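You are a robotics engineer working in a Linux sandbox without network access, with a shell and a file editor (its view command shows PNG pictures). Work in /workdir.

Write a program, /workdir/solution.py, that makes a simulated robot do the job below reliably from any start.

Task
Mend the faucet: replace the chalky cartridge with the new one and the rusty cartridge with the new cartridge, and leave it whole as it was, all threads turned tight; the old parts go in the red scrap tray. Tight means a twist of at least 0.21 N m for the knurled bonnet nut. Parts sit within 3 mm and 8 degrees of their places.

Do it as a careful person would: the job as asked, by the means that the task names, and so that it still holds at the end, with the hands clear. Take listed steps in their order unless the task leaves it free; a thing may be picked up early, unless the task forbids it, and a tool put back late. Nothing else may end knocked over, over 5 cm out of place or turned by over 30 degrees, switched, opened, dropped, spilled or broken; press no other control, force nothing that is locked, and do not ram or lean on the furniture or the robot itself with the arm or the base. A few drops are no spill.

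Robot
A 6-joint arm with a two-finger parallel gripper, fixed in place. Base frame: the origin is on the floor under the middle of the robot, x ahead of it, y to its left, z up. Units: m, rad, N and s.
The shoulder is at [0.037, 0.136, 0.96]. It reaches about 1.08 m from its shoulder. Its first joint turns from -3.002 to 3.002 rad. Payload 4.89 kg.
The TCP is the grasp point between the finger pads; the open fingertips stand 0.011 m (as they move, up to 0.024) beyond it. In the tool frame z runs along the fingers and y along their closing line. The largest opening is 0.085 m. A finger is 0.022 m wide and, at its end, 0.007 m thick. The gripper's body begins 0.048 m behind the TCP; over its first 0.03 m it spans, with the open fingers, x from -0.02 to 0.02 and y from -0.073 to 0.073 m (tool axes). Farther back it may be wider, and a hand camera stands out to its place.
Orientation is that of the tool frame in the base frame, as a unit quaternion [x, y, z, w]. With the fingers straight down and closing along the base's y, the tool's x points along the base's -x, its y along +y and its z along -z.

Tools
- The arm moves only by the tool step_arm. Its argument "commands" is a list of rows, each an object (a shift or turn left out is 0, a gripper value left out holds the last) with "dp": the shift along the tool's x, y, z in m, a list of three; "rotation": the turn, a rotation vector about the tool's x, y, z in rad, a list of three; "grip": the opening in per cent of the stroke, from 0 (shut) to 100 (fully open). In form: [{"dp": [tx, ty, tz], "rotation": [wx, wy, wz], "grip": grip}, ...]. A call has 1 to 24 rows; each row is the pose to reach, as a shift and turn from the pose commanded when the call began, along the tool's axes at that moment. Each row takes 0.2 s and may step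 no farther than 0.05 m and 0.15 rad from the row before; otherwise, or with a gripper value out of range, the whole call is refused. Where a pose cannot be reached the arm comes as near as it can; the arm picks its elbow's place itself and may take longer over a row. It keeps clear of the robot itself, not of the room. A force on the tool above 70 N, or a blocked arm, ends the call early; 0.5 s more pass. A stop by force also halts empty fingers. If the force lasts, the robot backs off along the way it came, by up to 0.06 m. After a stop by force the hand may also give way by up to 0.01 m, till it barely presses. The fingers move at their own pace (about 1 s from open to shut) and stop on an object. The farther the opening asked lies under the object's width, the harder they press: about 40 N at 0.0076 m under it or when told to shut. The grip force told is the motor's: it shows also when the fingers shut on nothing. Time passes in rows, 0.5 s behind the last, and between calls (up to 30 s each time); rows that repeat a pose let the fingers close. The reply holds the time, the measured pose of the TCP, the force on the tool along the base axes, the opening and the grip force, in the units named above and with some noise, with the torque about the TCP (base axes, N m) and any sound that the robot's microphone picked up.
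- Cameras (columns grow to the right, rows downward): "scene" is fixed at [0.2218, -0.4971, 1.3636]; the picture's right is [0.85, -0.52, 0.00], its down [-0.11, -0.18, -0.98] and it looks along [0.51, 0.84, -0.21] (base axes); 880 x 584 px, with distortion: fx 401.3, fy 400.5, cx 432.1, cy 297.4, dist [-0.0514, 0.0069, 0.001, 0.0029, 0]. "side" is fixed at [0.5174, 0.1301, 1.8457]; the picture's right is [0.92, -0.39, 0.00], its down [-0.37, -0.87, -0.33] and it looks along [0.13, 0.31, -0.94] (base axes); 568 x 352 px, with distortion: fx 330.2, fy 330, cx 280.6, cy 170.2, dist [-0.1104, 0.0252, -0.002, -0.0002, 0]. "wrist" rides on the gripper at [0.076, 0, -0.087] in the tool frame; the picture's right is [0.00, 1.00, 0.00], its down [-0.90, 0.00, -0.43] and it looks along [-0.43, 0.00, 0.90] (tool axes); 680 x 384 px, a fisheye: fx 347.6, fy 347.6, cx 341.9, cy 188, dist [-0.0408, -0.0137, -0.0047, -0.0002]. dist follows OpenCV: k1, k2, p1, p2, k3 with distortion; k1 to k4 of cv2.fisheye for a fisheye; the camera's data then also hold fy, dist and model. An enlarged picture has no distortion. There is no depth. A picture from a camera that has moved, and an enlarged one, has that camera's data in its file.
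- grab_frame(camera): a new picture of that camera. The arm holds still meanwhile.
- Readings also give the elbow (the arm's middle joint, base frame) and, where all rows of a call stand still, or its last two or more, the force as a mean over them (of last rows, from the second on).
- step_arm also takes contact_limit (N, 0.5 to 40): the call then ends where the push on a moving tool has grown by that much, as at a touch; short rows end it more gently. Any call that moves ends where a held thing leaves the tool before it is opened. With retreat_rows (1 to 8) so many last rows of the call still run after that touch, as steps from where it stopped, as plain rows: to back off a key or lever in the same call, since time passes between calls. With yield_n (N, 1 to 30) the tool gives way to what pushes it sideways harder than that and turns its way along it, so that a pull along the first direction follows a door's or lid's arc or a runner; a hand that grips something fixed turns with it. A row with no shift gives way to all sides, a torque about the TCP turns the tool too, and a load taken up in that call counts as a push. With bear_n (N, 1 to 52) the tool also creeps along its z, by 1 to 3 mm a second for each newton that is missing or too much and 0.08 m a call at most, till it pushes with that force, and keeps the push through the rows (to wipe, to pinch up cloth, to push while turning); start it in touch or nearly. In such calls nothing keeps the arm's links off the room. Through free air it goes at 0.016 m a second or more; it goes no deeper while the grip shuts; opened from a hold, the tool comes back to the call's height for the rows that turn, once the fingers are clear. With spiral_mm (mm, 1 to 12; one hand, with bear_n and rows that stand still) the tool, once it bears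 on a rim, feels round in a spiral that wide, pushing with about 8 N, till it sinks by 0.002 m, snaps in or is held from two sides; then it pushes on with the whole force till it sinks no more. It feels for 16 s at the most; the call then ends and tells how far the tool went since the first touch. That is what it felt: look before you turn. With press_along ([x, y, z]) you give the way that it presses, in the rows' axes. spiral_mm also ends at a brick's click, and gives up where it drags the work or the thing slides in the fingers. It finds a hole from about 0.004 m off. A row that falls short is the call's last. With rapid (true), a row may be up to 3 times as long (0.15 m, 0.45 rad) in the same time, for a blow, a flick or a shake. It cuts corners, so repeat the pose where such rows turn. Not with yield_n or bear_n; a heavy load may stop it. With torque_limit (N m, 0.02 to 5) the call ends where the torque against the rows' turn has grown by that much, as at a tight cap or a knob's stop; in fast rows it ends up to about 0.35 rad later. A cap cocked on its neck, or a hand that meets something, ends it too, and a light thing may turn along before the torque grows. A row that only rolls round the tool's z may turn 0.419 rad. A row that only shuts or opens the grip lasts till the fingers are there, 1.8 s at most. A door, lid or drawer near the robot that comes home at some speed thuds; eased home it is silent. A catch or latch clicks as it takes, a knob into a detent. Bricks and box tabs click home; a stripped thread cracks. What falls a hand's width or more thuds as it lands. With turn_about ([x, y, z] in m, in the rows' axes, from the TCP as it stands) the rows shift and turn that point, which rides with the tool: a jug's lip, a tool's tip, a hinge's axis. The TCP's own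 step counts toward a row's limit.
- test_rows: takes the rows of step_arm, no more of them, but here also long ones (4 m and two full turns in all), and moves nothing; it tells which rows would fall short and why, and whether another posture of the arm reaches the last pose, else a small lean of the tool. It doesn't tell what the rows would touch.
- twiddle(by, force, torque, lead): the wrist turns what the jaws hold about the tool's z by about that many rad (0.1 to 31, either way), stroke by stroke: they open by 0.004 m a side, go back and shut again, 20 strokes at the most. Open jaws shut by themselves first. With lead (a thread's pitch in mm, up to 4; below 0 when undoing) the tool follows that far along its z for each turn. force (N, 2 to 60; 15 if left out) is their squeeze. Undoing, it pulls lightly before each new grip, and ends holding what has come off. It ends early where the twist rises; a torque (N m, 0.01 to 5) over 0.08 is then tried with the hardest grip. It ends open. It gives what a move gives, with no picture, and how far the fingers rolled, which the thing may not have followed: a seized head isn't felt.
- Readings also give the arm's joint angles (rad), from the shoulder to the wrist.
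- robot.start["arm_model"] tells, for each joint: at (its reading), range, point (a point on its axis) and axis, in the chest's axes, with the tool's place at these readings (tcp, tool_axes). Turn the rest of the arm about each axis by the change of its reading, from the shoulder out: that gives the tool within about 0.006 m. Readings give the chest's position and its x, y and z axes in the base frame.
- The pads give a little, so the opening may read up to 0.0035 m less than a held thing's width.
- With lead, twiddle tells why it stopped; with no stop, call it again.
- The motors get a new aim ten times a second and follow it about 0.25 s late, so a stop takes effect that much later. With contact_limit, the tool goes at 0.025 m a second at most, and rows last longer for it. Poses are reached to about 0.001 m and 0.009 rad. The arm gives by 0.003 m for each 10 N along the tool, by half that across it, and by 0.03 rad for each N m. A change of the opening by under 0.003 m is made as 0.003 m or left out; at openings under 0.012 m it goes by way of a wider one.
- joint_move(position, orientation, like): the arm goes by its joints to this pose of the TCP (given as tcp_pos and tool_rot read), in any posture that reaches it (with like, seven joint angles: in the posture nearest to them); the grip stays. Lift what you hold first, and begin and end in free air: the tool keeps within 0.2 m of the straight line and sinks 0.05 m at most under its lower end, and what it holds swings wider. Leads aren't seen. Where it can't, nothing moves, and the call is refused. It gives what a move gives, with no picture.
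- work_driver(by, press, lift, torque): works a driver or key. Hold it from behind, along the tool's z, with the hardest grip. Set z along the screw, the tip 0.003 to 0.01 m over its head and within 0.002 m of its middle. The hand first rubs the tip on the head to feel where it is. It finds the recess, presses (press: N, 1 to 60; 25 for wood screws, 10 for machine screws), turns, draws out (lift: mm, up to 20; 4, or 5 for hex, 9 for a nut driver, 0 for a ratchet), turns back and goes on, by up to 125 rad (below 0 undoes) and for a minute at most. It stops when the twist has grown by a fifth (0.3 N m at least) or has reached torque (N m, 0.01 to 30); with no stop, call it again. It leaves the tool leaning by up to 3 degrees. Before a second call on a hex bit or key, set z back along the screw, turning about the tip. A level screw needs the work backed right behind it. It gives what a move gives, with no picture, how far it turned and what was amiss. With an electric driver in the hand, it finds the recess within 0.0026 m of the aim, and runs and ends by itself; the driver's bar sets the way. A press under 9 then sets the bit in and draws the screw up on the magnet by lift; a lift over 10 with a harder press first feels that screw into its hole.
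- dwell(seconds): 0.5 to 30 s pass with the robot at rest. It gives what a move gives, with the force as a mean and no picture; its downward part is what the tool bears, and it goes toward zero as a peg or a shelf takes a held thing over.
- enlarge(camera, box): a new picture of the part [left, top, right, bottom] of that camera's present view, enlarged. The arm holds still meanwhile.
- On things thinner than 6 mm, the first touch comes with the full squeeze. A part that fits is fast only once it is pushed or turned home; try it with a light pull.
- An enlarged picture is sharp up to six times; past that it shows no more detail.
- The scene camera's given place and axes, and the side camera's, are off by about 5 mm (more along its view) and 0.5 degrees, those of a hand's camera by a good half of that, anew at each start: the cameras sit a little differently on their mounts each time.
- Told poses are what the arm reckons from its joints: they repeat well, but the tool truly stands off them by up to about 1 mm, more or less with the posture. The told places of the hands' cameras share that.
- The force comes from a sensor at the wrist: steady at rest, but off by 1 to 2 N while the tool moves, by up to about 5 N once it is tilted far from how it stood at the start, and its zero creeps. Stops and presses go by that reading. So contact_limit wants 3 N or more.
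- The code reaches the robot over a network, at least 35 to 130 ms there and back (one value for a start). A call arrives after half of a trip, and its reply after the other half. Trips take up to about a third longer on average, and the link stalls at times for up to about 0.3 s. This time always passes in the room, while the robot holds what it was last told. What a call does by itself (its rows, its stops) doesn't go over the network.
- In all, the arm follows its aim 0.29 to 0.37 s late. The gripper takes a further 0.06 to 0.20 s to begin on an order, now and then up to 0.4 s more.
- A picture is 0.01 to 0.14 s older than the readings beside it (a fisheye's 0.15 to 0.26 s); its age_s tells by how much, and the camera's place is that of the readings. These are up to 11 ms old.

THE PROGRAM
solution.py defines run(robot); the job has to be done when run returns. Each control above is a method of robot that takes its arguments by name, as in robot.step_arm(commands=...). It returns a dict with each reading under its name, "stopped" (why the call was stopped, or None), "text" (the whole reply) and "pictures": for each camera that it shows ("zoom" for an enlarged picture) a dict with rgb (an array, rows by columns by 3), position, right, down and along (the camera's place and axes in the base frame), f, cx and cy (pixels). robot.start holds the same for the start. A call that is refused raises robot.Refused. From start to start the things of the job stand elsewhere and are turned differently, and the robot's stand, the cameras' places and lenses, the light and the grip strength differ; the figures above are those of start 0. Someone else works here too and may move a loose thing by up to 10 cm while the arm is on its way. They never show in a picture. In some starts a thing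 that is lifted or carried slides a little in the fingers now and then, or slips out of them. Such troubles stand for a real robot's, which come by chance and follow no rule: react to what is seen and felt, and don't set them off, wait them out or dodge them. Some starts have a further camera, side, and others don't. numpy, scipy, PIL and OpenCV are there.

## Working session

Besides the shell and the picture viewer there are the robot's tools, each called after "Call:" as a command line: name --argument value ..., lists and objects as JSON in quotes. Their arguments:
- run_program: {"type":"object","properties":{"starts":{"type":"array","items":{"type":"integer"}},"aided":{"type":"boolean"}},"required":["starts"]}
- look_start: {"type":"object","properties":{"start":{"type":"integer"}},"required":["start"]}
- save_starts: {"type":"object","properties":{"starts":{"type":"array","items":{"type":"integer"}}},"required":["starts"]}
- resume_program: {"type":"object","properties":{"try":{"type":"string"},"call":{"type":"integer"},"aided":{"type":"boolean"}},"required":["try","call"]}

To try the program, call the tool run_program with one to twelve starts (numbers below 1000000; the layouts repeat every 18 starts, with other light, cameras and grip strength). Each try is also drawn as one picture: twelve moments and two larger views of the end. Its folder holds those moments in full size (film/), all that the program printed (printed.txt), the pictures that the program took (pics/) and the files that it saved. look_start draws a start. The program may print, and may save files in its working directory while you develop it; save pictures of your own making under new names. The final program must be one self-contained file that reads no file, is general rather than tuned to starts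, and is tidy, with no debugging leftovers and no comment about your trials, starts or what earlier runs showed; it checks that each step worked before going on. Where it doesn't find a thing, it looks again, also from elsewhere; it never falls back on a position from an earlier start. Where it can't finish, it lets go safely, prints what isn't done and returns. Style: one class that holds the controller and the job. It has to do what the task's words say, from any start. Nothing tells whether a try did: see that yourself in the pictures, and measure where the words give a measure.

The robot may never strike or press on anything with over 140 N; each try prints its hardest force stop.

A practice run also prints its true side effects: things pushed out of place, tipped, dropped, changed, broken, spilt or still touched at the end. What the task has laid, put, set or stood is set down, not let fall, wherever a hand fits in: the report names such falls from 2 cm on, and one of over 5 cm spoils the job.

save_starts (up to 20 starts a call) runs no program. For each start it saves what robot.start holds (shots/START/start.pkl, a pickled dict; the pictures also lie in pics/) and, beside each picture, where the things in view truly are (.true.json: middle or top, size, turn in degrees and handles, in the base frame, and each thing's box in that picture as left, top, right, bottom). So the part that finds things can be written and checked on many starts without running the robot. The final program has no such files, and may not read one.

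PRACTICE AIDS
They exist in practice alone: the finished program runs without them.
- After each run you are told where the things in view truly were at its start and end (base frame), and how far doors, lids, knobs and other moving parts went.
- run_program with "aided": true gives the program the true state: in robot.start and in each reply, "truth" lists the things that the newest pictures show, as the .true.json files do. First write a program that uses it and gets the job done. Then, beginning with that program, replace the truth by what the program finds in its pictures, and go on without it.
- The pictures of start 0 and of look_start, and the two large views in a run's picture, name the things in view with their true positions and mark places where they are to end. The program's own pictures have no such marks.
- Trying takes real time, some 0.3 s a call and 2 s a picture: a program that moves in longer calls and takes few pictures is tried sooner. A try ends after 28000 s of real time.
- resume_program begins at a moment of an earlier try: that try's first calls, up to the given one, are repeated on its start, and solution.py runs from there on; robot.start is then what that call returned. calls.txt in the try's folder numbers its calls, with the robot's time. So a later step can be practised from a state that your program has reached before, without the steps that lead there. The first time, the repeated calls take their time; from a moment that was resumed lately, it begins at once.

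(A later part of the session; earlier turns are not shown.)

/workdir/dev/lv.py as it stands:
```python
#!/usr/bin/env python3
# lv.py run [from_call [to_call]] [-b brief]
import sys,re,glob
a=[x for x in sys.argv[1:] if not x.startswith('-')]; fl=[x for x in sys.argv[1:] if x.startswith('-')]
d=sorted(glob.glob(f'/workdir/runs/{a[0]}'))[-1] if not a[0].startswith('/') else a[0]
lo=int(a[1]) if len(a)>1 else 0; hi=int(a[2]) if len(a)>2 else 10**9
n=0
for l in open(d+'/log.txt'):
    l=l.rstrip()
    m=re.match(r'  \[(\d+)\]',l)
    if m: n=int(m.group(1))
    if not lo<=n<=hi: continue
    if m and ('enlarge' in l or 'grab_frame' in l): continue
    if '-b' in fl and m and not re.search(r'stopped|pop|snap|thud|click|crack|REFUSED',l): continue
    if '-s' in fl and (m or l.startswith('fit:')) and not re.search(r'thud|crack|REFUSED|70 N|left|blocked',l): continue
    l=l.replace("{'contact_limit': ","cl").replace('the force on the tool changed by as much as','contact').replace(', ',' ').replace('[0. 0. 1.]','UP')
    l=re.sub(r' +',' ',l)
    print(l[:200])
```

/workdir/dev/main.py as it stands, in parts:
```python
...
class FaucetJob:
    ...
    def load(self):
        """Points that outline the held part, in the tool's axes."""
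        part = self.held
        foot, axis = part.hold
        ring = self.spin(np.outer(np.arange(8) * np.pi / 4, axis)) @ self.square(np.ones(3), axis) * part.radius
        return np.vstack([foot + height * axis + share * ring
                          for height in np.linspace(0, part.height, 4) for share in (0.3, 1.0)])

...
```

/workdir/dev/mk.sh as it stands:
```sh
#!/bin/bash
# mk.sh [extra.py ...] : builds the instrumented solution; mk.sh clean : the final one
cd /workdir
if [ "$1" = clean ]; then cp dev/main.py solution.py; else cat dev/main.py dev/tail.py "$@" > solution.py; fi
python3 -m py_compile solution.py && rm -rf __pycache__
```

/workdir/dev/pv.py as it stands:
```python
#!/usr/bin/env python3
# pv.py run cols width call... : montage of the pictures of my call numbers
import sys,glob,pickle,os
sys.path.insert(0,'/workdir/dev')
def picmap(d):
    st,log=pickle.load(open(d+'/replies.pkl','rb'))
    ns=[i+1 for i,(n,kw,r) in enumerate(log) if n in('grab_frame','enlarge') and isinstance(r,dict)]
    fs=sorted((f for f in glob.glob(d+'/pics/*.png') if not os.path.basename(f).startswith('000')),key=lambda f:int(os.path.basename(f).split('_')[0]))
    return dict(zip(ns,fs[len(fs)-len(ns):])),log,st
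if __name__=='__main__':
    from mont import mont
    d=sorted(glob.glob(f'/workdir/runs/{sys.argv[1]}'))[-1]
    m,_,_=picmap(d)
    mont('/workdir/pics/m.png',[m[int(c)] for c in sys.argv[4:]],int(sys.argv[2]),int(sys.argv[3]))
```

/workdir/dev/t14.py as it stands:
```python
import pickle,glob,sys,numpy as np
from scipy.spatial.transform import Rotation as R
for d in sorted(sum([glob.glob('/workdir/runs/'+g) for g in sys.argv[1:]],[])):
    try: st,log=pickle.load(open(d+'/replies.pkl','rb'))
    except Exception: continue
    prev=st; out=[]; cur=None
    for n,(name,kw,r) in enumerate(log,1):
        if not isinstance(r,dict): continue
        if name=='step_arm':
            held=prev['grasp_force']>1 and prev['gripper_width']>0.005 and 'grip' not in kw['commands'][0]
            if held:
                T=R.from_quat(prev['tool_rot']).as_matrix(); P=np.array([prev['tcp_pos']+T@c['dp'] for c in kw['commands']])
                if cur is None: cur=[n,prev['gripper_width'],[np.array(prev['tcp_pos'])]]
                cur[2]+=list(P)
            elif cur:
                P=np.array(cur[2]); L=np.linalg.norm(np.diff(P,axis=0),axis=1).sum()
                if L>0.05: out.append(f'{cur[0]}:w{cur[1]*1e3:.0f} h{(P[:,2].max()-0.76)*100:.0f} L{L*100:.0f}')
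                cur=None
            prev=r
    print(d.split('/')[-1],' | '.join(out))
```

Call:
run_program --starts '[1014,1018,811,815,816,817,819,827]' --aided true

```text
start 1014: the program ran to its end; ended at 1346 s after 669 calls; force stops 0; side effects: none; picture: runs/036_start1014/film.png
truly, at the start (base frame, m): demonstration faucet middle [0.349, 0.678, 0.849], turned -43.0 degrees; new cartridge middle [0.206, 0.949, 0.772], turned -33.0 degrees; new cartridge middle [0.176, 0.809, 0.804], turned -114.0 degrees; hot handle middle [0.274, 0.747, 0.86], turned -43.0 degrees; cold handle middle [0.424, 0.609, 0.86], turned -43.0 degrees; scrap top [0.547, 0.438, 0.764], turned -57.0 degrees
truly, at the end (base frame, m): demonstration faucet middle [0.348, 0.677, 0.849], turned -43.0 degrees; new cartridge middle [0.423, 0.608, 0.856], turned 8.0 degrees; new cartridge middle [0.273, 0.747, 0.856], turned -114.0 degrees; hot handle middle [0.273, 0.747, 0.86], turned -43.0 degrees; cold handle middle [0.423, 0.608, 0.86], turned -42.0 degrees; chalky cartridge middle [0.556, 0.402, 0.796], turned -73.0 degrees; rusty cartridge middle [0.524, 0.45, 0.796], turned -57.0 degrees; scrap top [0.548, 0.438, 0.764], turned -57.0 degrees
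truly, parts that move: desk sign back leaf turns from -20 (shut) to 0 (open) degrees: 0 at the start, 0 to 0 on the way, 0 at the end
[669] The faucet is mended.

start 1018: the program ran to its end; ended at 1360 s after 644 calls; force stops 0; side effects: none; picture: runs/036_start1018/film.png
truly, at the start (base frame, m): demonstration faucet middle [0.423, 0.596, 0.849], turned -41.0 degrees; new cartridge middle [0.187, 0.919, 0.772], turned 42.0 degrees; new cartridge middle [0.205, 0.777, 0.792], turned -35.0 degrees; hot handle middle [0.347, 0.663, 0.86], turned -41.0 degrees; cold handle middle [0.5, 0.529, 0.86], turned -41.0 degrees; scrap top [0.663, 0.396, 0.764], turned -17.0 degrees; plywood cartridge holder middle [0.245, 0.814, 0.772], turned -48.0 degrees
truly, at the end (base frame, m): demonstration faucet middle [0.423, 0.596, 0.849], turned -41.0 degrees; new cartridge middle [0.5, 0.528, 0.856], turned -46.0 degrees; new cartridge middle [0.347, 0.663, 0.856], turned -80.0 degrees; hot handle middle [0.347, 0.663, 0.86], turned -42.0 degrees; cold handle middle [0.5, 0.528, 0.86], turned -41.0 degrees; chalky cartridge middle [0.636, 0.392, 0.796], turned -71.0 degrees; rusty cartridge middle [0.699, 0.364, 0.796], turned -56.0 degrees; scrap top [0.663, 0.396, 0.764], turned -17.0 degrees
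truly, parts that move: desk sign back leaf turns from -20 (shut) to 0 (open) degrees: 0 at the start, 0 to 0 on the way, 0 at the end; kit box lid flap turns from 90 (shut) to 0 (open) degrees: -0 at the start, -0 to -0 on the way, -0 at the end; white ball valve handle turns from 90 (shut) to 0 (open) degrees: 0 at the start, 0 to 0 on the way, 0 at the end
[644] The faucet is mended.

start 811: the program ran to its end; ended at 1291 s after 635 calls; force stops 0; side effects: none; picture: runs/036_start811/film.png
truly, at the start (base frame, m): demonstration faucet middle [0.645, 0.348, 0.849], turned -47.0 degrees; new cartridge middle [0.394, 0.665, 0.772], turned 48.0 degrees; new cartridge middle [0.449, 0.57, 0.804], turned -147.0 degrees; hot handle middle [0.575, 0.422, 0.86], turned -47.0 degrees; cold handle middle [0.715, 0.274, 0.86], turned -47.0 degrees; scrap top [0.865, 0.172, 0.764], turned -52.0 degrees; plywood cartridge holder middle [0.493, 0.585, 0.772], turned -41.0 degrees
truly, at the end (base frame, m): demonstration faucet middle [0.646, 0.347, 0.849], turned -47.0 degrees; new cartridge middle [0.716, 0.273, 0.856], turned 31.0 degrees; new cartridge middle [0.576, 0.421, 0.856], turned 167.0 degrees; hot handle middle [0.575, 0.421, 0.86], turned -47.0 degrees; cold handle middle [0.716, 0.273, 0.86], turned -48.0 degrees; chalky cartridge middle [0.842, 0.184, 0.796], turned -76.0 degrees; rusty cartridge middle [0.877, 0.132, 0.796], turned -62.0 degrees; scrap top [0.865, 0.172, 0.764], turned -52.0 degrees
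truly, parts that move: desk sign back leaf turns from -20 (shut) to 0 (open) degrees: 0 at the start, 0 to 0 on the way, 0 at the end; kit box left lid wing turns from 90 (shut) to 0 (open) degrees: 0 at the start, 0 to 0 on the way, 0 at the end; kit box left back ear turns from 90 (shut) to 0 (open) degrees: -0 at the start, -0 to -0 on the way, -0 at the end; kit box left side turns from 90 (shut) to 0 (open) degrees: -0 at the start, -0 to -0 on the way, -0 at the end; kit box left front ear turns from 90 (shut) to 0 (open) degrees: -0 at the start, -0 to -0 on the way, -0 at the end; white ball valve handle turns from 90 (shut) to 0 (open) degrees: 0 at the start, 0 to 0 on the way, 0 at the end
[635] The faucet is mended.

start 815: the program ran to its end; ended at 1386 s after 684 calls; force stops 0; side effects: none; picture: runs/036_start815/film.png
truly, at the start (base frame, m): demonstration faucet middle [0.663, 0.341, 0.849], turned -27.0 degrees; new cartridge middle [0.575, 0.544, 0.772], turned 126.0 degrees; new cartridge middle [0.483, 0.681, 0.772], turned 24.0 degrees; hot handle middle [0.572, 0.387, 0.86], turned -27.0 degrees; cold handle middle [0.754, 0.295, 0.86], turned -27.0 degrees; scrap top [0.857, 0.12, 0.764], turned -39.0 degrees
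truly, at the end (base frame, m): demonstration faucet middle [0.663, 0.341, 0.849], turned -27.0 degrees; new cartridge middle [0.754, 0.295, 0.856], turned 85.0 degrees; new cartridge middle [0.572, 0.387, 0.856], turned -102.0 degrees; hot handle middle [0.572, 0.387, 0.86], turned -26.0 degrees; cold handle middle [0.754, 0.295, 0.86], turned -27.0 degrees; chalky cartridge middle [0.831, 0.121, 0.796], turned -57.0 degrees; rusty cartridge middle [0.879, 0.074, 0.796], turned -41.0 degrees; scrap top [0.857, 0.12, 0.764], turned -39.0 degrees
truly, parts that move: desk sign back leaf turns from -20 (shut) to 0 (open) degrees: 0 at the start, 0 to 0 on the way, 0 at the end
[684] The faucet is mended.

start 816: the program ran to its end; ended at 1442 s after 713 calls; force stops 0; side effects: none; picture: runs/036_start816/film.png
truly, at the start (base frame, m): demonstration faucet middle [0.349, 0.678, 0.849], turned -43.0 degrees; new cartridge middle [0.206, 0.949, 0.772], turned -33.0 degrees; new cartridge middle [0.176, 0.809, 0.804], turned -114.0 degrees; hot handle middle [0.274, 0.747, 0.86], turned -43.0 degrees; cold handle middle [0.424, 0.609, 0.86], turned -43.0 degrees; scrap top [0.547, 0.438, 0.764], turned -57.0 degrees
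truly, at the end (base frame, m): demonstration faucet middle [0.348, 0.677, 0.849], turned -43.0 degrees; new cartridge middle [0.423, 0.609, 0.856], turned 10.0 degrees; new cartridge middle [0.273, 0.747, 0.856], turned -114.0 degrees; hot handle middle [0.273, 0.747, 0.86], turned -42.0 degrees; cold handle middle [0.423, 0.608, 0.86], turned -42.0 degrees; chalky cartridge middle [0.553, 0.411, 0.796], turned -73.0 degrees; rusty cartridge middle [0.521, 0.454, 0.796], turned -72.0 degrees; scrap top [0.548, 0.438, 0.764], turned -57.0 degrees
truly, parts that move: desk sign back leaf turns from -20 (shut) to 0 (open) degrees: 0 at the start, 0 to 0 on the way, 0 at the end; kit box left side turns from 90 (shut) to 0 (open) degrees: -0 at the start, -0 to -0 on the way, -0 at the end; kit box left front ear turns from 90 (shut) to 0 (open) degrees: -0 at the start, -0 to -0 on the way, -0 at the end
[329] put on the hot handle: the hand met something
[713] The faucet is mended.

start 817: the program ran to its end; ended at 1442 s after 684 calls; force stops 0; side effects: none; picture: runs/036_start817/film.png
truly, at the start (base frame, m): demonstration faucet middle [0.335, 0.614, 0.849], turned -46.0 degrees; new cartridge middle [0.106, 0.93, 0.772], turned 13.0 degrees; new cartridge middle [0.101, 0.756, 0.772], turned 134.0 degrees; hot handle middle [0.265, 0.688, 0.86], turned -46.0 degrees; cold handle middle [0.405, 0.54, 0.86], turned -46.0 degrees; scrap top [0.538, 0.377, 0.764], turned -29.0 degrees
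truly, at the end (base frame, m): demonstration faucet middle [0.335, 0.614, 0.849], turned -46.0 degrees; new cartridge middle [0.405, 0.54, 0.856], turned -133.0 degrees; new cartridge middle [0.264, 0.688, 0.856], turned -166.0 degrees; hot handle middle [0.264, 0.688, 0.86], turned -46.0 degrees; cold handle middle [0.405, 0.54, 0.86], turned -47.0 degrees; chalky cartridge middle [0.511, 0.378, 0.796], turned -76.0 degrees; rusty cartridge middle [0.567, 0.342, 0.796], turned -76.0 degrees; scrap top [0.538, 0.377, 0.764], turned -29.0 degrees
truly, parts that move: desk sign back leaf turns from -20 (shut) to 0 (open) degrees: 0 at the start, 0 to 0 on the way, 0 at the end; kit box left side turns from 90 (shut) to 0 (open) degrees: -0 at the start, -0 to -0 on the way, -0 at the end; kit box lid turns from 90 (shut) to 0 (open) degrees: -0 at the start, -0 to -0 on the way, -0 at the end; kit box lid flap turns from 90 (shut) to 0 (open) degrees: -0 at the start, -0 to -0 on the way, -0 at the end; white ball valve handle turns from 90 (shut) to 0 (open) degrees: 0 at the start, 0 to 0 on the way, 0 at the end
[684] The faucet is mended.

start 819: the program ran to its end; ended at 1316 s after 652 calls; force stops 0; side effects: none; picture: runs/036_start819/film.png
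truly, at the start (base frame, m): demonstration faucet middle [0.339, 0.659, 0.849], turned -54.0 degrees; new cartridge middle [0.2, 0.877, 0.804], turned -27.0 degrees; new cartridge middle [0.065, 0.939, 0.772], turned -109.0 degrees; hot handle middle [0.278, 0.741, 0.86], turned -54.0 degrees; cold handle middle [0.4, 0.577, 0.86], turned -54.0 degrees; scrap top [0.541, 0.464, 0.764], turned -70.0 degrees; red scrap tray middle [0.541, 0.464, 0.772], turned -70.0 degrees
truly, at the end (base frame, m): demonstration faucet middle [0.339, 0.659, 0.849], turned -54.0 degrees; new cartridge middle [0.279, 0.741, 0.856], turned -58.0 degrees; new cartridge middle [0.4, 0.576, 0.856], turned -98.0 degrees; hot handle middle [0.278, 0.741, 0.86], turned -55.0 degrees; cold handle middle [0.399, 0.577, 0.86], turned -53.0 degrees; chalky cartridge middle [0.544, 0.431, 0.796], turned -95.0 degrees; rusty cartridge middle [0.523, 0.487, 0.796], turned -68.0 degrees; scrap top [0.541, 0.464, 0.764], turned -70.0 degrees
truly, parts that move: kit box lid flap turns from 90 (shut) to 0 (open) degrees: -0 at the start, -0 to -0 on the way, -0 at the end; kit box left side turns from 90 (shut) to 0 (open) degrees: -0 at the start, -0 to -0 on the way, -0 at the end; kit box left front ear turns from 90 (shut) to 0 (open) degrees: -0 at the start, -0 to -0 on the way, -0 at the end; desk sign back leaf turns from -20 (shut) to 0 (open) degrees: 0 at the start, 0 to 0 on the way, 0 at the end
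[652] The faucet is mended.

start 827: the program ran to its end; ended at 1351 s after 665 calls; force stops 0; side effects: none; picture: runs/036_start827/film.png
truly, at the start (base frame, m): demonstration faucet middle [0.438, 0.61, 0.849], turned -45.0 degrees; new cartridge middle [0.285, 0.861, 0.772], turned 93.0 degrees; new cartridge middle [0.19, 0.79, 0.804], turned 62.0 degrees; hot handle middle [0.367, 0.682, 0.86], turned -45.0 degrees; cold handle middle [0.51, 0.537, 0.86], turned -45.0 degrees; scrap top [0.639, 0.403, 0.764], turned -39.0 degrees; red scrap tray middle [0.639, 0.403, 0.772], turned -39.0 degrees; plywood cartridge holder middle [0.199, 0.805, 0.772], turned -65.0 degrees
truly, at the end (base frame, m): demonstration faucet middle [0.438, 0.609, 0.849], turned -45.0 degrees; new cartridge middle [0.511, 0.537, 0.856], turned 36.0 degrees; new cartridge middle [0.367, 0.682, 0.856], turned 77.0 degrees; hot handle middle [0.366, 0.681, 0.86], turned -43.0 degrees; cold handle middle [0.51, 0.537, 0.86], turned -46.0 degrees; chalky cartridge middle [0.61, 0.409, 0.796], turned -75.0 degrees; rusty cartridge middle [0.658, 0.368, 0.796], turned -60.0 degrees; scrap top [0.639, 0.403, 0.764], turned -39.0 degrees; red scrap tray middle [0.639, 0.403, 0.772], turned -39.0 degrees; grey tailpiece middle [0.884, 0.403, 0.82], turned 135.0 degrees; grey union nut middle [0.884, 0.403, 0.801], turned -45.0 degrees; grey pipe union middle [0.884, 0.403, 0.782], turned -45.0 degrees; blue parts tray middle [0.7, 0.594, 0.77], turned -43.0 degrees; spare tailpiece o-ring middle [0.944, 0.329, 0.791], turned -45.0 degrees; spare tailpiece middle [0.944, 0.329, 0.776], turned -45.0 degrees; wooden dowel middle [0.813, 0.636, 0.764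], turned -39.0 degrees
truly, parts that move: desk sign back leaf turns from -20 (shut) to 0 (open) degrees: 0 at the start, 0 to 0 on the way, 0 at the end; kit box left back ear turns from 90 (shut) to 0 (open) degrees: -0 at the start, -0 to -0 on the way, -0 at the end; kit box left lid wing turns from 90 (shut) to 0 (open) degrees: 0 at the start, 0 to 0 on the way, 0 at the end; kit box left side turns from 90 (shut) to 0 (open) degrees: -0 at the start, -0 to -0 on the way, -0 at the end; kit box left front ear turns from 90 (shut) to 0 (open) degrees: -0 at the start, -0 to -0 on the way, -0 at the end
[665] The faucet is mended.
```

```bash
cd /workdir; python3 dev/lv.py 036_start816 305 362 | grep -v '^fit: ' | cut -c1-190 | head -80; python3 dev/t14.py '036_*'
```

```text
plan_grasp: hot nut [0.2739 0.747 0.8707] z[-0. -0.0001 -1. ] y[-0.8854 0.4647 0. ] w0.033 useful True cost 0.60
fit_handle == hot valve call 305
locate hot handle [0.4612 0.7903 0.76 ] UP
plan_grasp: hot handle [0.4612 0.7903 0.8178] z[-0.0001 -0.0001 -1. ] y[-0.735 0.6781 0. ] w0.0435 useful True cost 0.00
 [306] t594 2r g100 p[0.2738 0.7466 0.9314] q6 0.03 F[-0.3 0.2 0.4] Tz0.01 w0.0853
TRUTH hot handle [0.372 0.866 0.784] yaw -136.0 tilt 91
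 [307] t597 11r p[0.4612 0.7909 0.8782] q6 0.122 F[-0.3 0.4 0.3] Tz0.01 w0.0853
TRUTH hot handle [0.37 0.867 0.782] yaw -130.0 tilt 89
search hot handle [0.4612 0.7903 0.76 ] UP
 [309] t601 12r p[0.402 0.7018 1.0752] q6 -0.159 F[-0.5 0.8 0.9] Tz0.03 w0.0853
 [310] t602 2r g100 p[0.402 0.7018 1.0752] q6 -0.159 F[-0.4 0.6 0.7] Tz0.04 w0.0853
 [317] t605 2r g100 p[0.402 0.7018 1.0752] q6 -0.159 F[-0.4 0.9 0.8] Tz0.04 w0.0853
 [318] t611 23r p[0.3473 0.8422 0.8729] q6 1.831 F[-0.6 -0.4 -0.5] Tz0.01 w0.0853
 [320] t612 2r g100 p[0.3473 0.8422 0.873] q6 1.829 F[-0.5 -0.2 -0.5] Tz0.02 w0.0853
 [321] t618 24r p[0.3771 0.8582 0.8729] q6 -1.244 F[0.3 0.1 0.4] Tz0.02 w0.0853
 [322] t619 4r p[0.3791 0.8595 0.8735] q6 -1.381 F[0.2 0.5 -0.1] Tz0.03 w0.0853
plan_grasp: hot handle [0.3855 0.8553 0.7908] z[-0.428 0.216 -0.8776] y[-0.6592 -0.7389 0.1397] w0.0435 useful True cost 0.71
 [324] t623 2r g100 p[0.3791 0.8594 0.8734] q6 -1.381 F[0.1 0.4 -0.1] Tz0.03 w0.0853
 [325] t625 7r p[0.4117 0.842 0.8435] q6 -1.51 F[1.5 0.7 0.4] Tz0.12 w0.0853
plan_grasp: hot handle [0.385 0.8552 0.7908] z[-0.4267 0.2185 -0.8776] y[-0.6636 -0.735 0.1397] w0.0435 useful True cost 0.71
plan_grasp: hot handle [0.385 0.8552 0.7908] z[-0.4267 0.2185 -0.8776] y[-0.6636 -0.735 0.1397] w0.0435 useful True cost 0.71
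fetch hot handle [0.3427 0.8918 0.7824] [ 0.7418 -0.6706 -0.0047]
pick hot handle [0.3427 0.8918 0.7824] [ 0.7418 -0.6706 -0.0047]
 [327] t630 2r g70 p[0.4117 0.8421 0.8435] q6 -1.51 F[1.5 0.6 0.3] Tz0.12 w0.0601
 [328] t632 5r p[0.3972 0.8485 0.8177] q6 -1.482 F[0.4 0.6 2.0] Tz0.16 w0.0601
 [329] t634 7r cl6} p[0.3899 0.8532 0.7991] q6 -1.463 F[1.2 0.6 0.5] Tz0.11 w0.0601 stopped in row 7: contact was asked; the commanded pose now lies on the ro
PRINT Trouble while trying to put on the hot handle: the hand met something
 [330] t636 4r p[0.4101 0.842 0.8436] q6 -1.494 F[1.4 0.7 0.0] Tz0.11 w0.0601
fit_handle == hot valve call 330
locate hot handle [0.3427 0.8918 0.7824] [ 0.7418 -0.6706 -0.0047]
plan_grasp: hot handle [0.3867 0.8519 0.789 ] z[-0.5321 0.4811 -0.6967] y[-0.6706 -0.7418 0. ] w0.0435 useful True cost 1.70
 [331] t640 2r g100 p[0.4101 0.842 0.8436] q6 -1.494 F[1.2 0.6 0.1] Tz0.11 w0.0853
 [332] t643 7r p[0.4189 0.8227 0.8307] q6 -1.614 F[1.9 0.3 -0.3] Tz0.2 w0.0853
plan_grasp: hot handle [0.3848 0.8537 0.789 ] z[-0.531 0.4824 -0.6967] y[-0.6724 -0.7402 0. ] w0.0435 useful True cost 1.69
plan_grasp: hot handle [0.3848 0.8537 0.789 ] z[-0.531 0.4824 -0.6967] y[-0.6724 -0.7402 0. ] w0.0435 useful True cost 1.69
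fetch hot handle [0.3409 0.8936 0.7824] [ 0.7401 -0.6724 -0.0047]
pick hot handle [0.3409 0.8936 0.7824] [ 0.7401 -0.6724 -0.0047]
 [334] t652 2r g59 p[0.4189 0.8227 0.8307] q6 -1.614 F[2.1 0.3 -0.3] Tz0.21 w0.05
 [335] t654 5r p[0.4007 0.8394 0.8091] q6 -1.559 F[2.0 -0.1 -0.7] Tz0.18 w0.05
 [336] t655 6r cl6} p[0.386 0.8542 0.7892] q6 -1.524 F[2.5 -0.4 0.7] Tz0.21 w0.05
 [337] t657 3r p[0.3851 0.854 0.7894] q6 -1.524 F[2.1 0.1 -0.2] Tz0.22 w0.05
 [338] t658 2r g0 p[0.3852 0.854 0.7897] q6 -1.522 F[1.5 0.0 2.1] Tz0.21 w0.0428
 [339] t660 3r cl40} p[0.3849 0.854 0.7965] q6 -1.522 F[1.9 0.3 -1.3] Tz0.19 w0.0428
plan_grasp: hot handle [0.2131 0.7339 0.8778] z[-0.0001 -0.0001 -1. ] y[-0.735 0.6781 0. ] w0.0435 useful True cost 0.00
plan_placing: [0.2131 0.7339 0.82 ] UP z[ 0.6246 -0.3231 -0.711 ] x[ 0.6315 -0.3267 0.7032]
TRUTH hot handle [0.214 0.734 0.899] yaw -38.0 tilt 0
 [340] t667 20r p[0.206 0.7376 0.919] q6 -1.141 F[-2.6 -0.5 -0.6] Tz0.19 w0.0428
 [341] t671 18r cl4} p[0.2066 0.7372 0.8829] q6 -1.133 F[-2.8 -0.3 -0.2] Tz0.2 w0.0428
 [342] t674 23r cl3.5} p[0.2068 0.7371 0.8759] q6 -1.133 F[-2.8 -0.4 0.6] Tz0.21 w0.0428 stopped in row 14: contact was asked; the commanded pose now lies on the r
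 [343] t676 2r g69 p[0.2067 0.7371 0.876] q6 -1.133 F[-2.7 -0.5 0.3] Tz0.2 w0.0588
 [344] t677 4r p[0.2069 0.7371 0.9213] q6 -1.133 F[-2.9 -0.9 -0.2] Tz0.24 w0.0588
fit_handle == hot valve call 344
locate hot handle [0.2137 0.7336 0.82 ] UP
plan_grasp: hot handle [0.2137 0.7336 0.8778] z[-0.0001 -0.0001 -1. ] y[-0.735 0.6781 0. ] w0.0435 useful True cost 0.00
 [345] t680 2r g100 p[0.2069 0.7371 0.9212] q6 -1.133 F[-3.0 -0.9 -0.3] Tz0.23 w0.0848
 [346] t684 19r p[0.2128 0.7338 0.9376] q6 0.356 F[0.0 0.7 0.0] Tz0.01 w0.0848
plan_grasp: hot handle [0.2154 0.7331 0.8778] z[-0.0001 -0.0001 -1. ] y[-0.735 0.6781 0. ] w0.0435 useful True cost 0.00
cap_turn: 4.0
plan_grasp: hot handle [0.2154 0.7331 0.8778] z[-0.0001 -0.0001 -1. ] y[-0.735 0.6781 0. ] w0.0435 useful True cost 0.00
fetch hot handle [0.2154 0.7331 0.82 ] UP
pick hot handle [0.2154 0.7331 0.82 ] UP
 [348] t688 2r g70 p[0.2128 0.7338 0.9376] q6 0.356 F[0.0 0.5 0.0] Tz0.01 w0.0601
 [349] t690 5r p[0.2149 0.7331 0.9071] q6 0.353 F[-0.6 0.4 0.0] Tz0.01 w0.0601
 [350] t692 6r cl6} p[0.2152 0.7332 0.8772] q6 0.36 F[-0.4 0.2 0.2] Tz0.01 w0.0601
 [351] t693 3r p[0.2153 0.7332 0.8773] q6 0.36 F[-0.2 0.5 0.4] Tz0.01 w0.0601
 [352] t695 2r g0 p[0.2153 0.7332 0.8775] q6 0.36 F[-0.1 0.5 0.6] Tz0.0 w0.0437
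 [353] t696 3r cl40} p[0.2154 0.7328 0.8858] q6 0.36 F[-0.3 0.4 -1.0] Tz0.0 w0.0437
TRUTH hot handle [0.274 0.747 0.939] yaw -42.0 tilt 0
 [354] t699 11r p[0.2741 0.7472 0.9609] q6 0.363 F[-0.3 0.6 -0.7] Tz0.02 w0.0437
measure_hold: hot handle hold [ 0.7184 -0. 56.8432] [-0.0044 -0. -1. ]
 [356] t701 3r p[0.274 0.7472 0.9605] q6 0.361 F[-0.4 0.2 -0.6] Tz0.01 w0.0437
 [357] t702 3r p[0.2743 0.7476 0.9496] q6 0.361 F[0.0 0.4 -0.3] Tz0.01 w0.0437
 [358] t708 24r cl4} p[0.2742 0.7475 0.9137] q6 0.361 F[-0.2 0.3 -0.1] Tz0.02 w0.0437
 [359] t713 24r cl4} p[0.2743 0.7474 0.8827] q6 0.361 F[-0.3 0.4 0.6] Tz0.01 w0.0437 stopped in row 23: contact was asked; the commanded pose now lies on the r
 [360] t714 3r p[0.2743 0.7474 0.8827] q6 0.361 F[-0.5 -0.2 4.5] Tz0.01 w0.0437
 [361] t715 2r p[0.2743 0.7474 0.8826] q6 0.361 F[-0.8 -0.4 6.4] Tz0.02 w0.0437
 [362] t716 1r p[0.2743 0.7474 0.8826] q6 0.361 F[-0.7 -0.5 6.3] Tz0.01 w0.0437
036_start1014 83:w43 h20 L37 | 144:w33 h17 L20 | 163:w14 h17 L69 | 196:w14 h17 L25 | 222:w33 h17 L20 | 312:w43 h20 L37 | 364:w44 h20 L35 | 423:w33 h17 L20 | 445:w14 h17 L32 | 471:w14 h14 L98 | 486:w14 h10 L14 | 499:w14 h17 L51 | 528:w33 h17 L20 | 625:w44 h20 L38
036_start1018 75:w44 h20 L35 | 136:w33 h17 L21 | 156:w14 h17 L61 | 180:w14 h17 L33 | 209:w33 h17 L20 | 299:w44 h20 L35 | 349:w43 h20 L36 | 407:w33 h17 L20 | 427:w14 h17 L40 | 450:w14 h12 L106 | 465:w14 h10 L15 | 482:w14 h17 L52 | 513:w33 h17 L20 | 603:w44 h20 L38
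036_start811 78:w43 h20 L34 | 139:w33 h17 L21 | 158:w14 h17 L56 | 182:w14 h17 L33 | 210:w33 h17 L20 | 304:w43 h20 L33 | 352:w43 h20 L43 | 414:w33 h17 L20 | 433:w14 h17 L35 | 457:w14 h13 L32 | 470:w14 h17 L63 | 499:w33 h17 L20 | 595:w43 h20 L41
036_start815 85:w44 h20 L34 | 144:w33 h17 L20 | 166:w14 h21 L69 | 193:w14 h11 L27 | 212:w19 h12 L29 | 225:w14 h17 L17 | 257:w33 h17 L19 | 347:w44 h20 L38 | 403:w44 h20 L35 | 462:w33 h17 L20 | 482:w14 h17 L39 | 505:w14 h16 L26 | 520:w14 h17 L39 | 548:w33 h17 L20 | 646:w44 h20 L35
036_start816 78:w43 h20 L37 | 140:w33 h17 L20 | 163:w14 h17 L67 | 187:w14 h17 L25 | 216:w33 h17 L20 | 339:w43 h16 L35 | 353:w44 h20 L24 | 404:w44 h20 L35 | 463:w33 h17 L20 | 483:w14 h17 L32 | 509:w14 h14 L99 | 524:w14 h10 L15 | 537:w14 h17 L49 | 569:w33 h17 L20 | 669:w44 h20 L39
036_start817 78:w43 h20 L37 | 141:w33 h17 L35 | 161:w14 h17 L62 | 188:w14 h16 L35 | 201:w14 h17 L16 | 250:w33 h17 L30 | 341:w43 h20 L35 | 389:w44 h20 L35 | 449:w33 h17 L20 | 469:w14 h17 L39 | 492:w14 h12 L103 | 509:w14 h10 L15 | 526:w14 h17 L47 | 555:w33 h17 L20 | 643:w44 h20 L35
036_start819 78:w43 h20 L35 | 136:w33 h17 L20 | 159:w14 h17 L59 | 182:w14 h17 L29 | 209:w33 h17 L19 | 299:w43 h20 L36 | 351:w43 h20 L36 | 413:w33 h17 L20 | 432:w14 h16 L29 | 455:w14 h12 L105 | 473:w14 h10 L16 | 487:w14 h17 L46 | 518:w33 h17 L20 | 610:w43 h20 L39
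036_start827 74:w43 h20 L37 | 135:w33 h17 L21 | 159:w14 h17 L59 | 186:w14 h17 L34 | 212:w33 h17 L20 | 314:w43 h20 L38 | 370:w44 h20 L36 | 429:w33 h17 L21 | 450:w14 h17 L36 | 473:w14 h11 L93 | 487:w14 h10 L15 | 500:w14 h17 L48 | 531:w33 h17 L20 | 625:w44 h20 L39
```

```bash
cd /workdir; python3 - <<'EOF'
import pickle
st,log=pickle.load(open('runs/036_start816/replies.pkl','rb'))
last=None; 
for n,(name,kw,r) in enumerate(log[:330],1):
    if not isinstance(r,dict) or n<78: continue
    t=[(x['centre'],x.get('tilt')) for x in r.get('truth',[]) if x['name']=='hot handle' and 'centre' in x]
    if t!=last or 304<=n<=309: print(n,name,r.get('time_s'),r.get('tcp_pos'),t)
    last=t
EOF
python3 dev/pv.py 036_start816 2 680 305 308 311 312 2>&1 | tail -1; grep -n "grab_frame\|enlarge" runs/036_start816/log.txt | sed -n '/\[30[0-9]\]\|\[31[0-9]\]/p'
```

```text
78 step_arm 117.0 [0.2741, 0.7471, 0.9517] [([0.274, 0.747, 0.929], 0)]
79 step_arm 117.8 [0.274, 0.7473, 0.9546] [([0.274, 0.748, 0.932], 0)]
80 step_arm 124.0 [0.4609, 0.7899, 0.8578] [([0.461, 0.79, 0.835], 0)]
81 step_arm 128.2 [0.4609, 0.7899, 0.8217] [([0.461, 0.79, 0.799], 0)]
82 step_arm 130.8 [0.4607, 0.7899, 0.8184] [([0.461, 0.79, 0.796], 0)]
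83 step_arm 132.2 [0.4607, 0.7899, 0.8184] [([0.461, 0.79, 0.795], 0)]
304 step_arm 591.6 [0.2739, 0.7466, 0.9314] [([0.461, 0.79, 0.795], 0)]
305 enlarge None None [([0.461, 0.79, 0.795], 0)]
306 step_arm 594.3 [0.2738, 0.7466, 0.9314] [([0.461, 0.79, 0.795], 0)]
307 step_arm 597.3 [0.4612, 0.7909, 0.8782] [([0.372, 0.866, 0.784], 91)]
308 enlarge None None [([0.37, 0.867, 0.782], 89)]
309 step_arm 600.7 [0.402, 0.7018, 1.0752] [([0.37, 0.868, 0.782], 89)]
595:  [305] enlarge [280, 127, 394, 241]
607:  [308] enlarge [233, 77, 439, 283]
615:  [311] grab_frame 
616:  [312] enlarge [335, 194, 449, 308]
624:  [313] enlarge [374, 198, 488, 312]
633:  [314] enlarge [182, 270, 296, 384]
641:  [315] enlarge [69, 0, 183, 114]
650:  [316] enlarge [0, 164, 114, 278]
661:  [319] enlarge [260, 53, 476, 269]
```

```bash
cd /workdir; ./dev/mk.sh clean; cmp solution.py dev/main_v10.py && echo clean_v10; diff dev/main_v9.py solution.py | grep '^>' | cut -c1-130
```

```text
clean_v10
> CLUTTER, TALL_CLUTTER = 0.06, 0.09
>         self.valves, self.parts, self.spares, self.snags = [], [], [], []
>             loose = self.yields_to_pull(free, 0.0025)
>             nut.foot = nut.foot + (self.tcp - self.grasp_place(nut, self.tool, *nut.grips[0]))[2] * UP
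>             if loose:
>             self.snags.append(grasp.place)
>             raise RuntimeError("the hand met something")
>             tool = self.plan_placing(foot[None], UP)[2]
>         foot, axis, tool = self.plan_placing(feet, axis, parking=True)
>         if not touched or self.tcp[2] > place[2] + 0.03:
>             foot, end_axis, tool = self.plan_placing(self.tray_spots(part, axis), axis)
>         zones, clutters = self.zones(relief), [self.relief(part, height) for height in (CLUTTER, TALL_CLUTTER)]
>             points = self.hand_points(places, tools, opening)
>             cramped, risky = (self.gap(points, clutter) < 0 for clutter in clutters)
>             costs += 0.3 * cramped + 0.15 * risky
>                               useful=useful[k], risky=risky[k], cost=costs[k])
>     def handiest(self, choices):
>         """The first of these placings from which the held part can be taken up well again; else the least bad."""
>         faults = []
>         for foot, axis, _ in choices:
>             try:
>                 grasp = self.plan_grasp(Record(**{**vars(self.held), "foot": foot, "axis": axis}), fitting=True)
>                 faults.append(2 * (not grasp.useful) + grasp.risky)
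>             except RuntimeError:
>                 faults.append(4)
>             if not faults[-1]:
>                 break
>         return choices[np.argmin(faults)]
>     def plan_placing(self, feet, axis, parking=False):
>         zones = self.zones(self.relief(part, CLUTTER * parking))
>         zones[0] = np.maximum(zones[0], self.relief(part, TALL_CLUTTER * parking))
>                 return self.handiest(choices) if parking else choices[0]
>         return [ndimage.maximum_filter(relief, 11), relief, *(ndimage.minimum_filter(relief, size) for size in (3, 5))]
>         relief = self.relief(part, CLUTTER)
>                  - np.minimum((self.grid - middle) @ back, 0.12) - 3.0 * (relief - self.seat)
>                  + sum(0.3 * (self.span(self.grid - snag) < 0.05) for snag in self.snags))
>     def relief(self, without=None, clutter=0.0):
>         """The height of everything known over the grid, a little widened; what else is not bare is clutter so high."""
>         middle, _, back = self.frame()
>         heights = np.where(~self.bare() if clutter else False, TABLE + clutter - 0.002, TABLE)
>         relief = self.relief(clutter=CLUTTER * (self.span(place - self.aim[0]) > 0.03))
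>         needed = places[:, 2] - self.gap(points, relief) + 0.014
>         relief = self.relief(clutter=CLUTTER)
>         middle, along, _ = self.frame()
```

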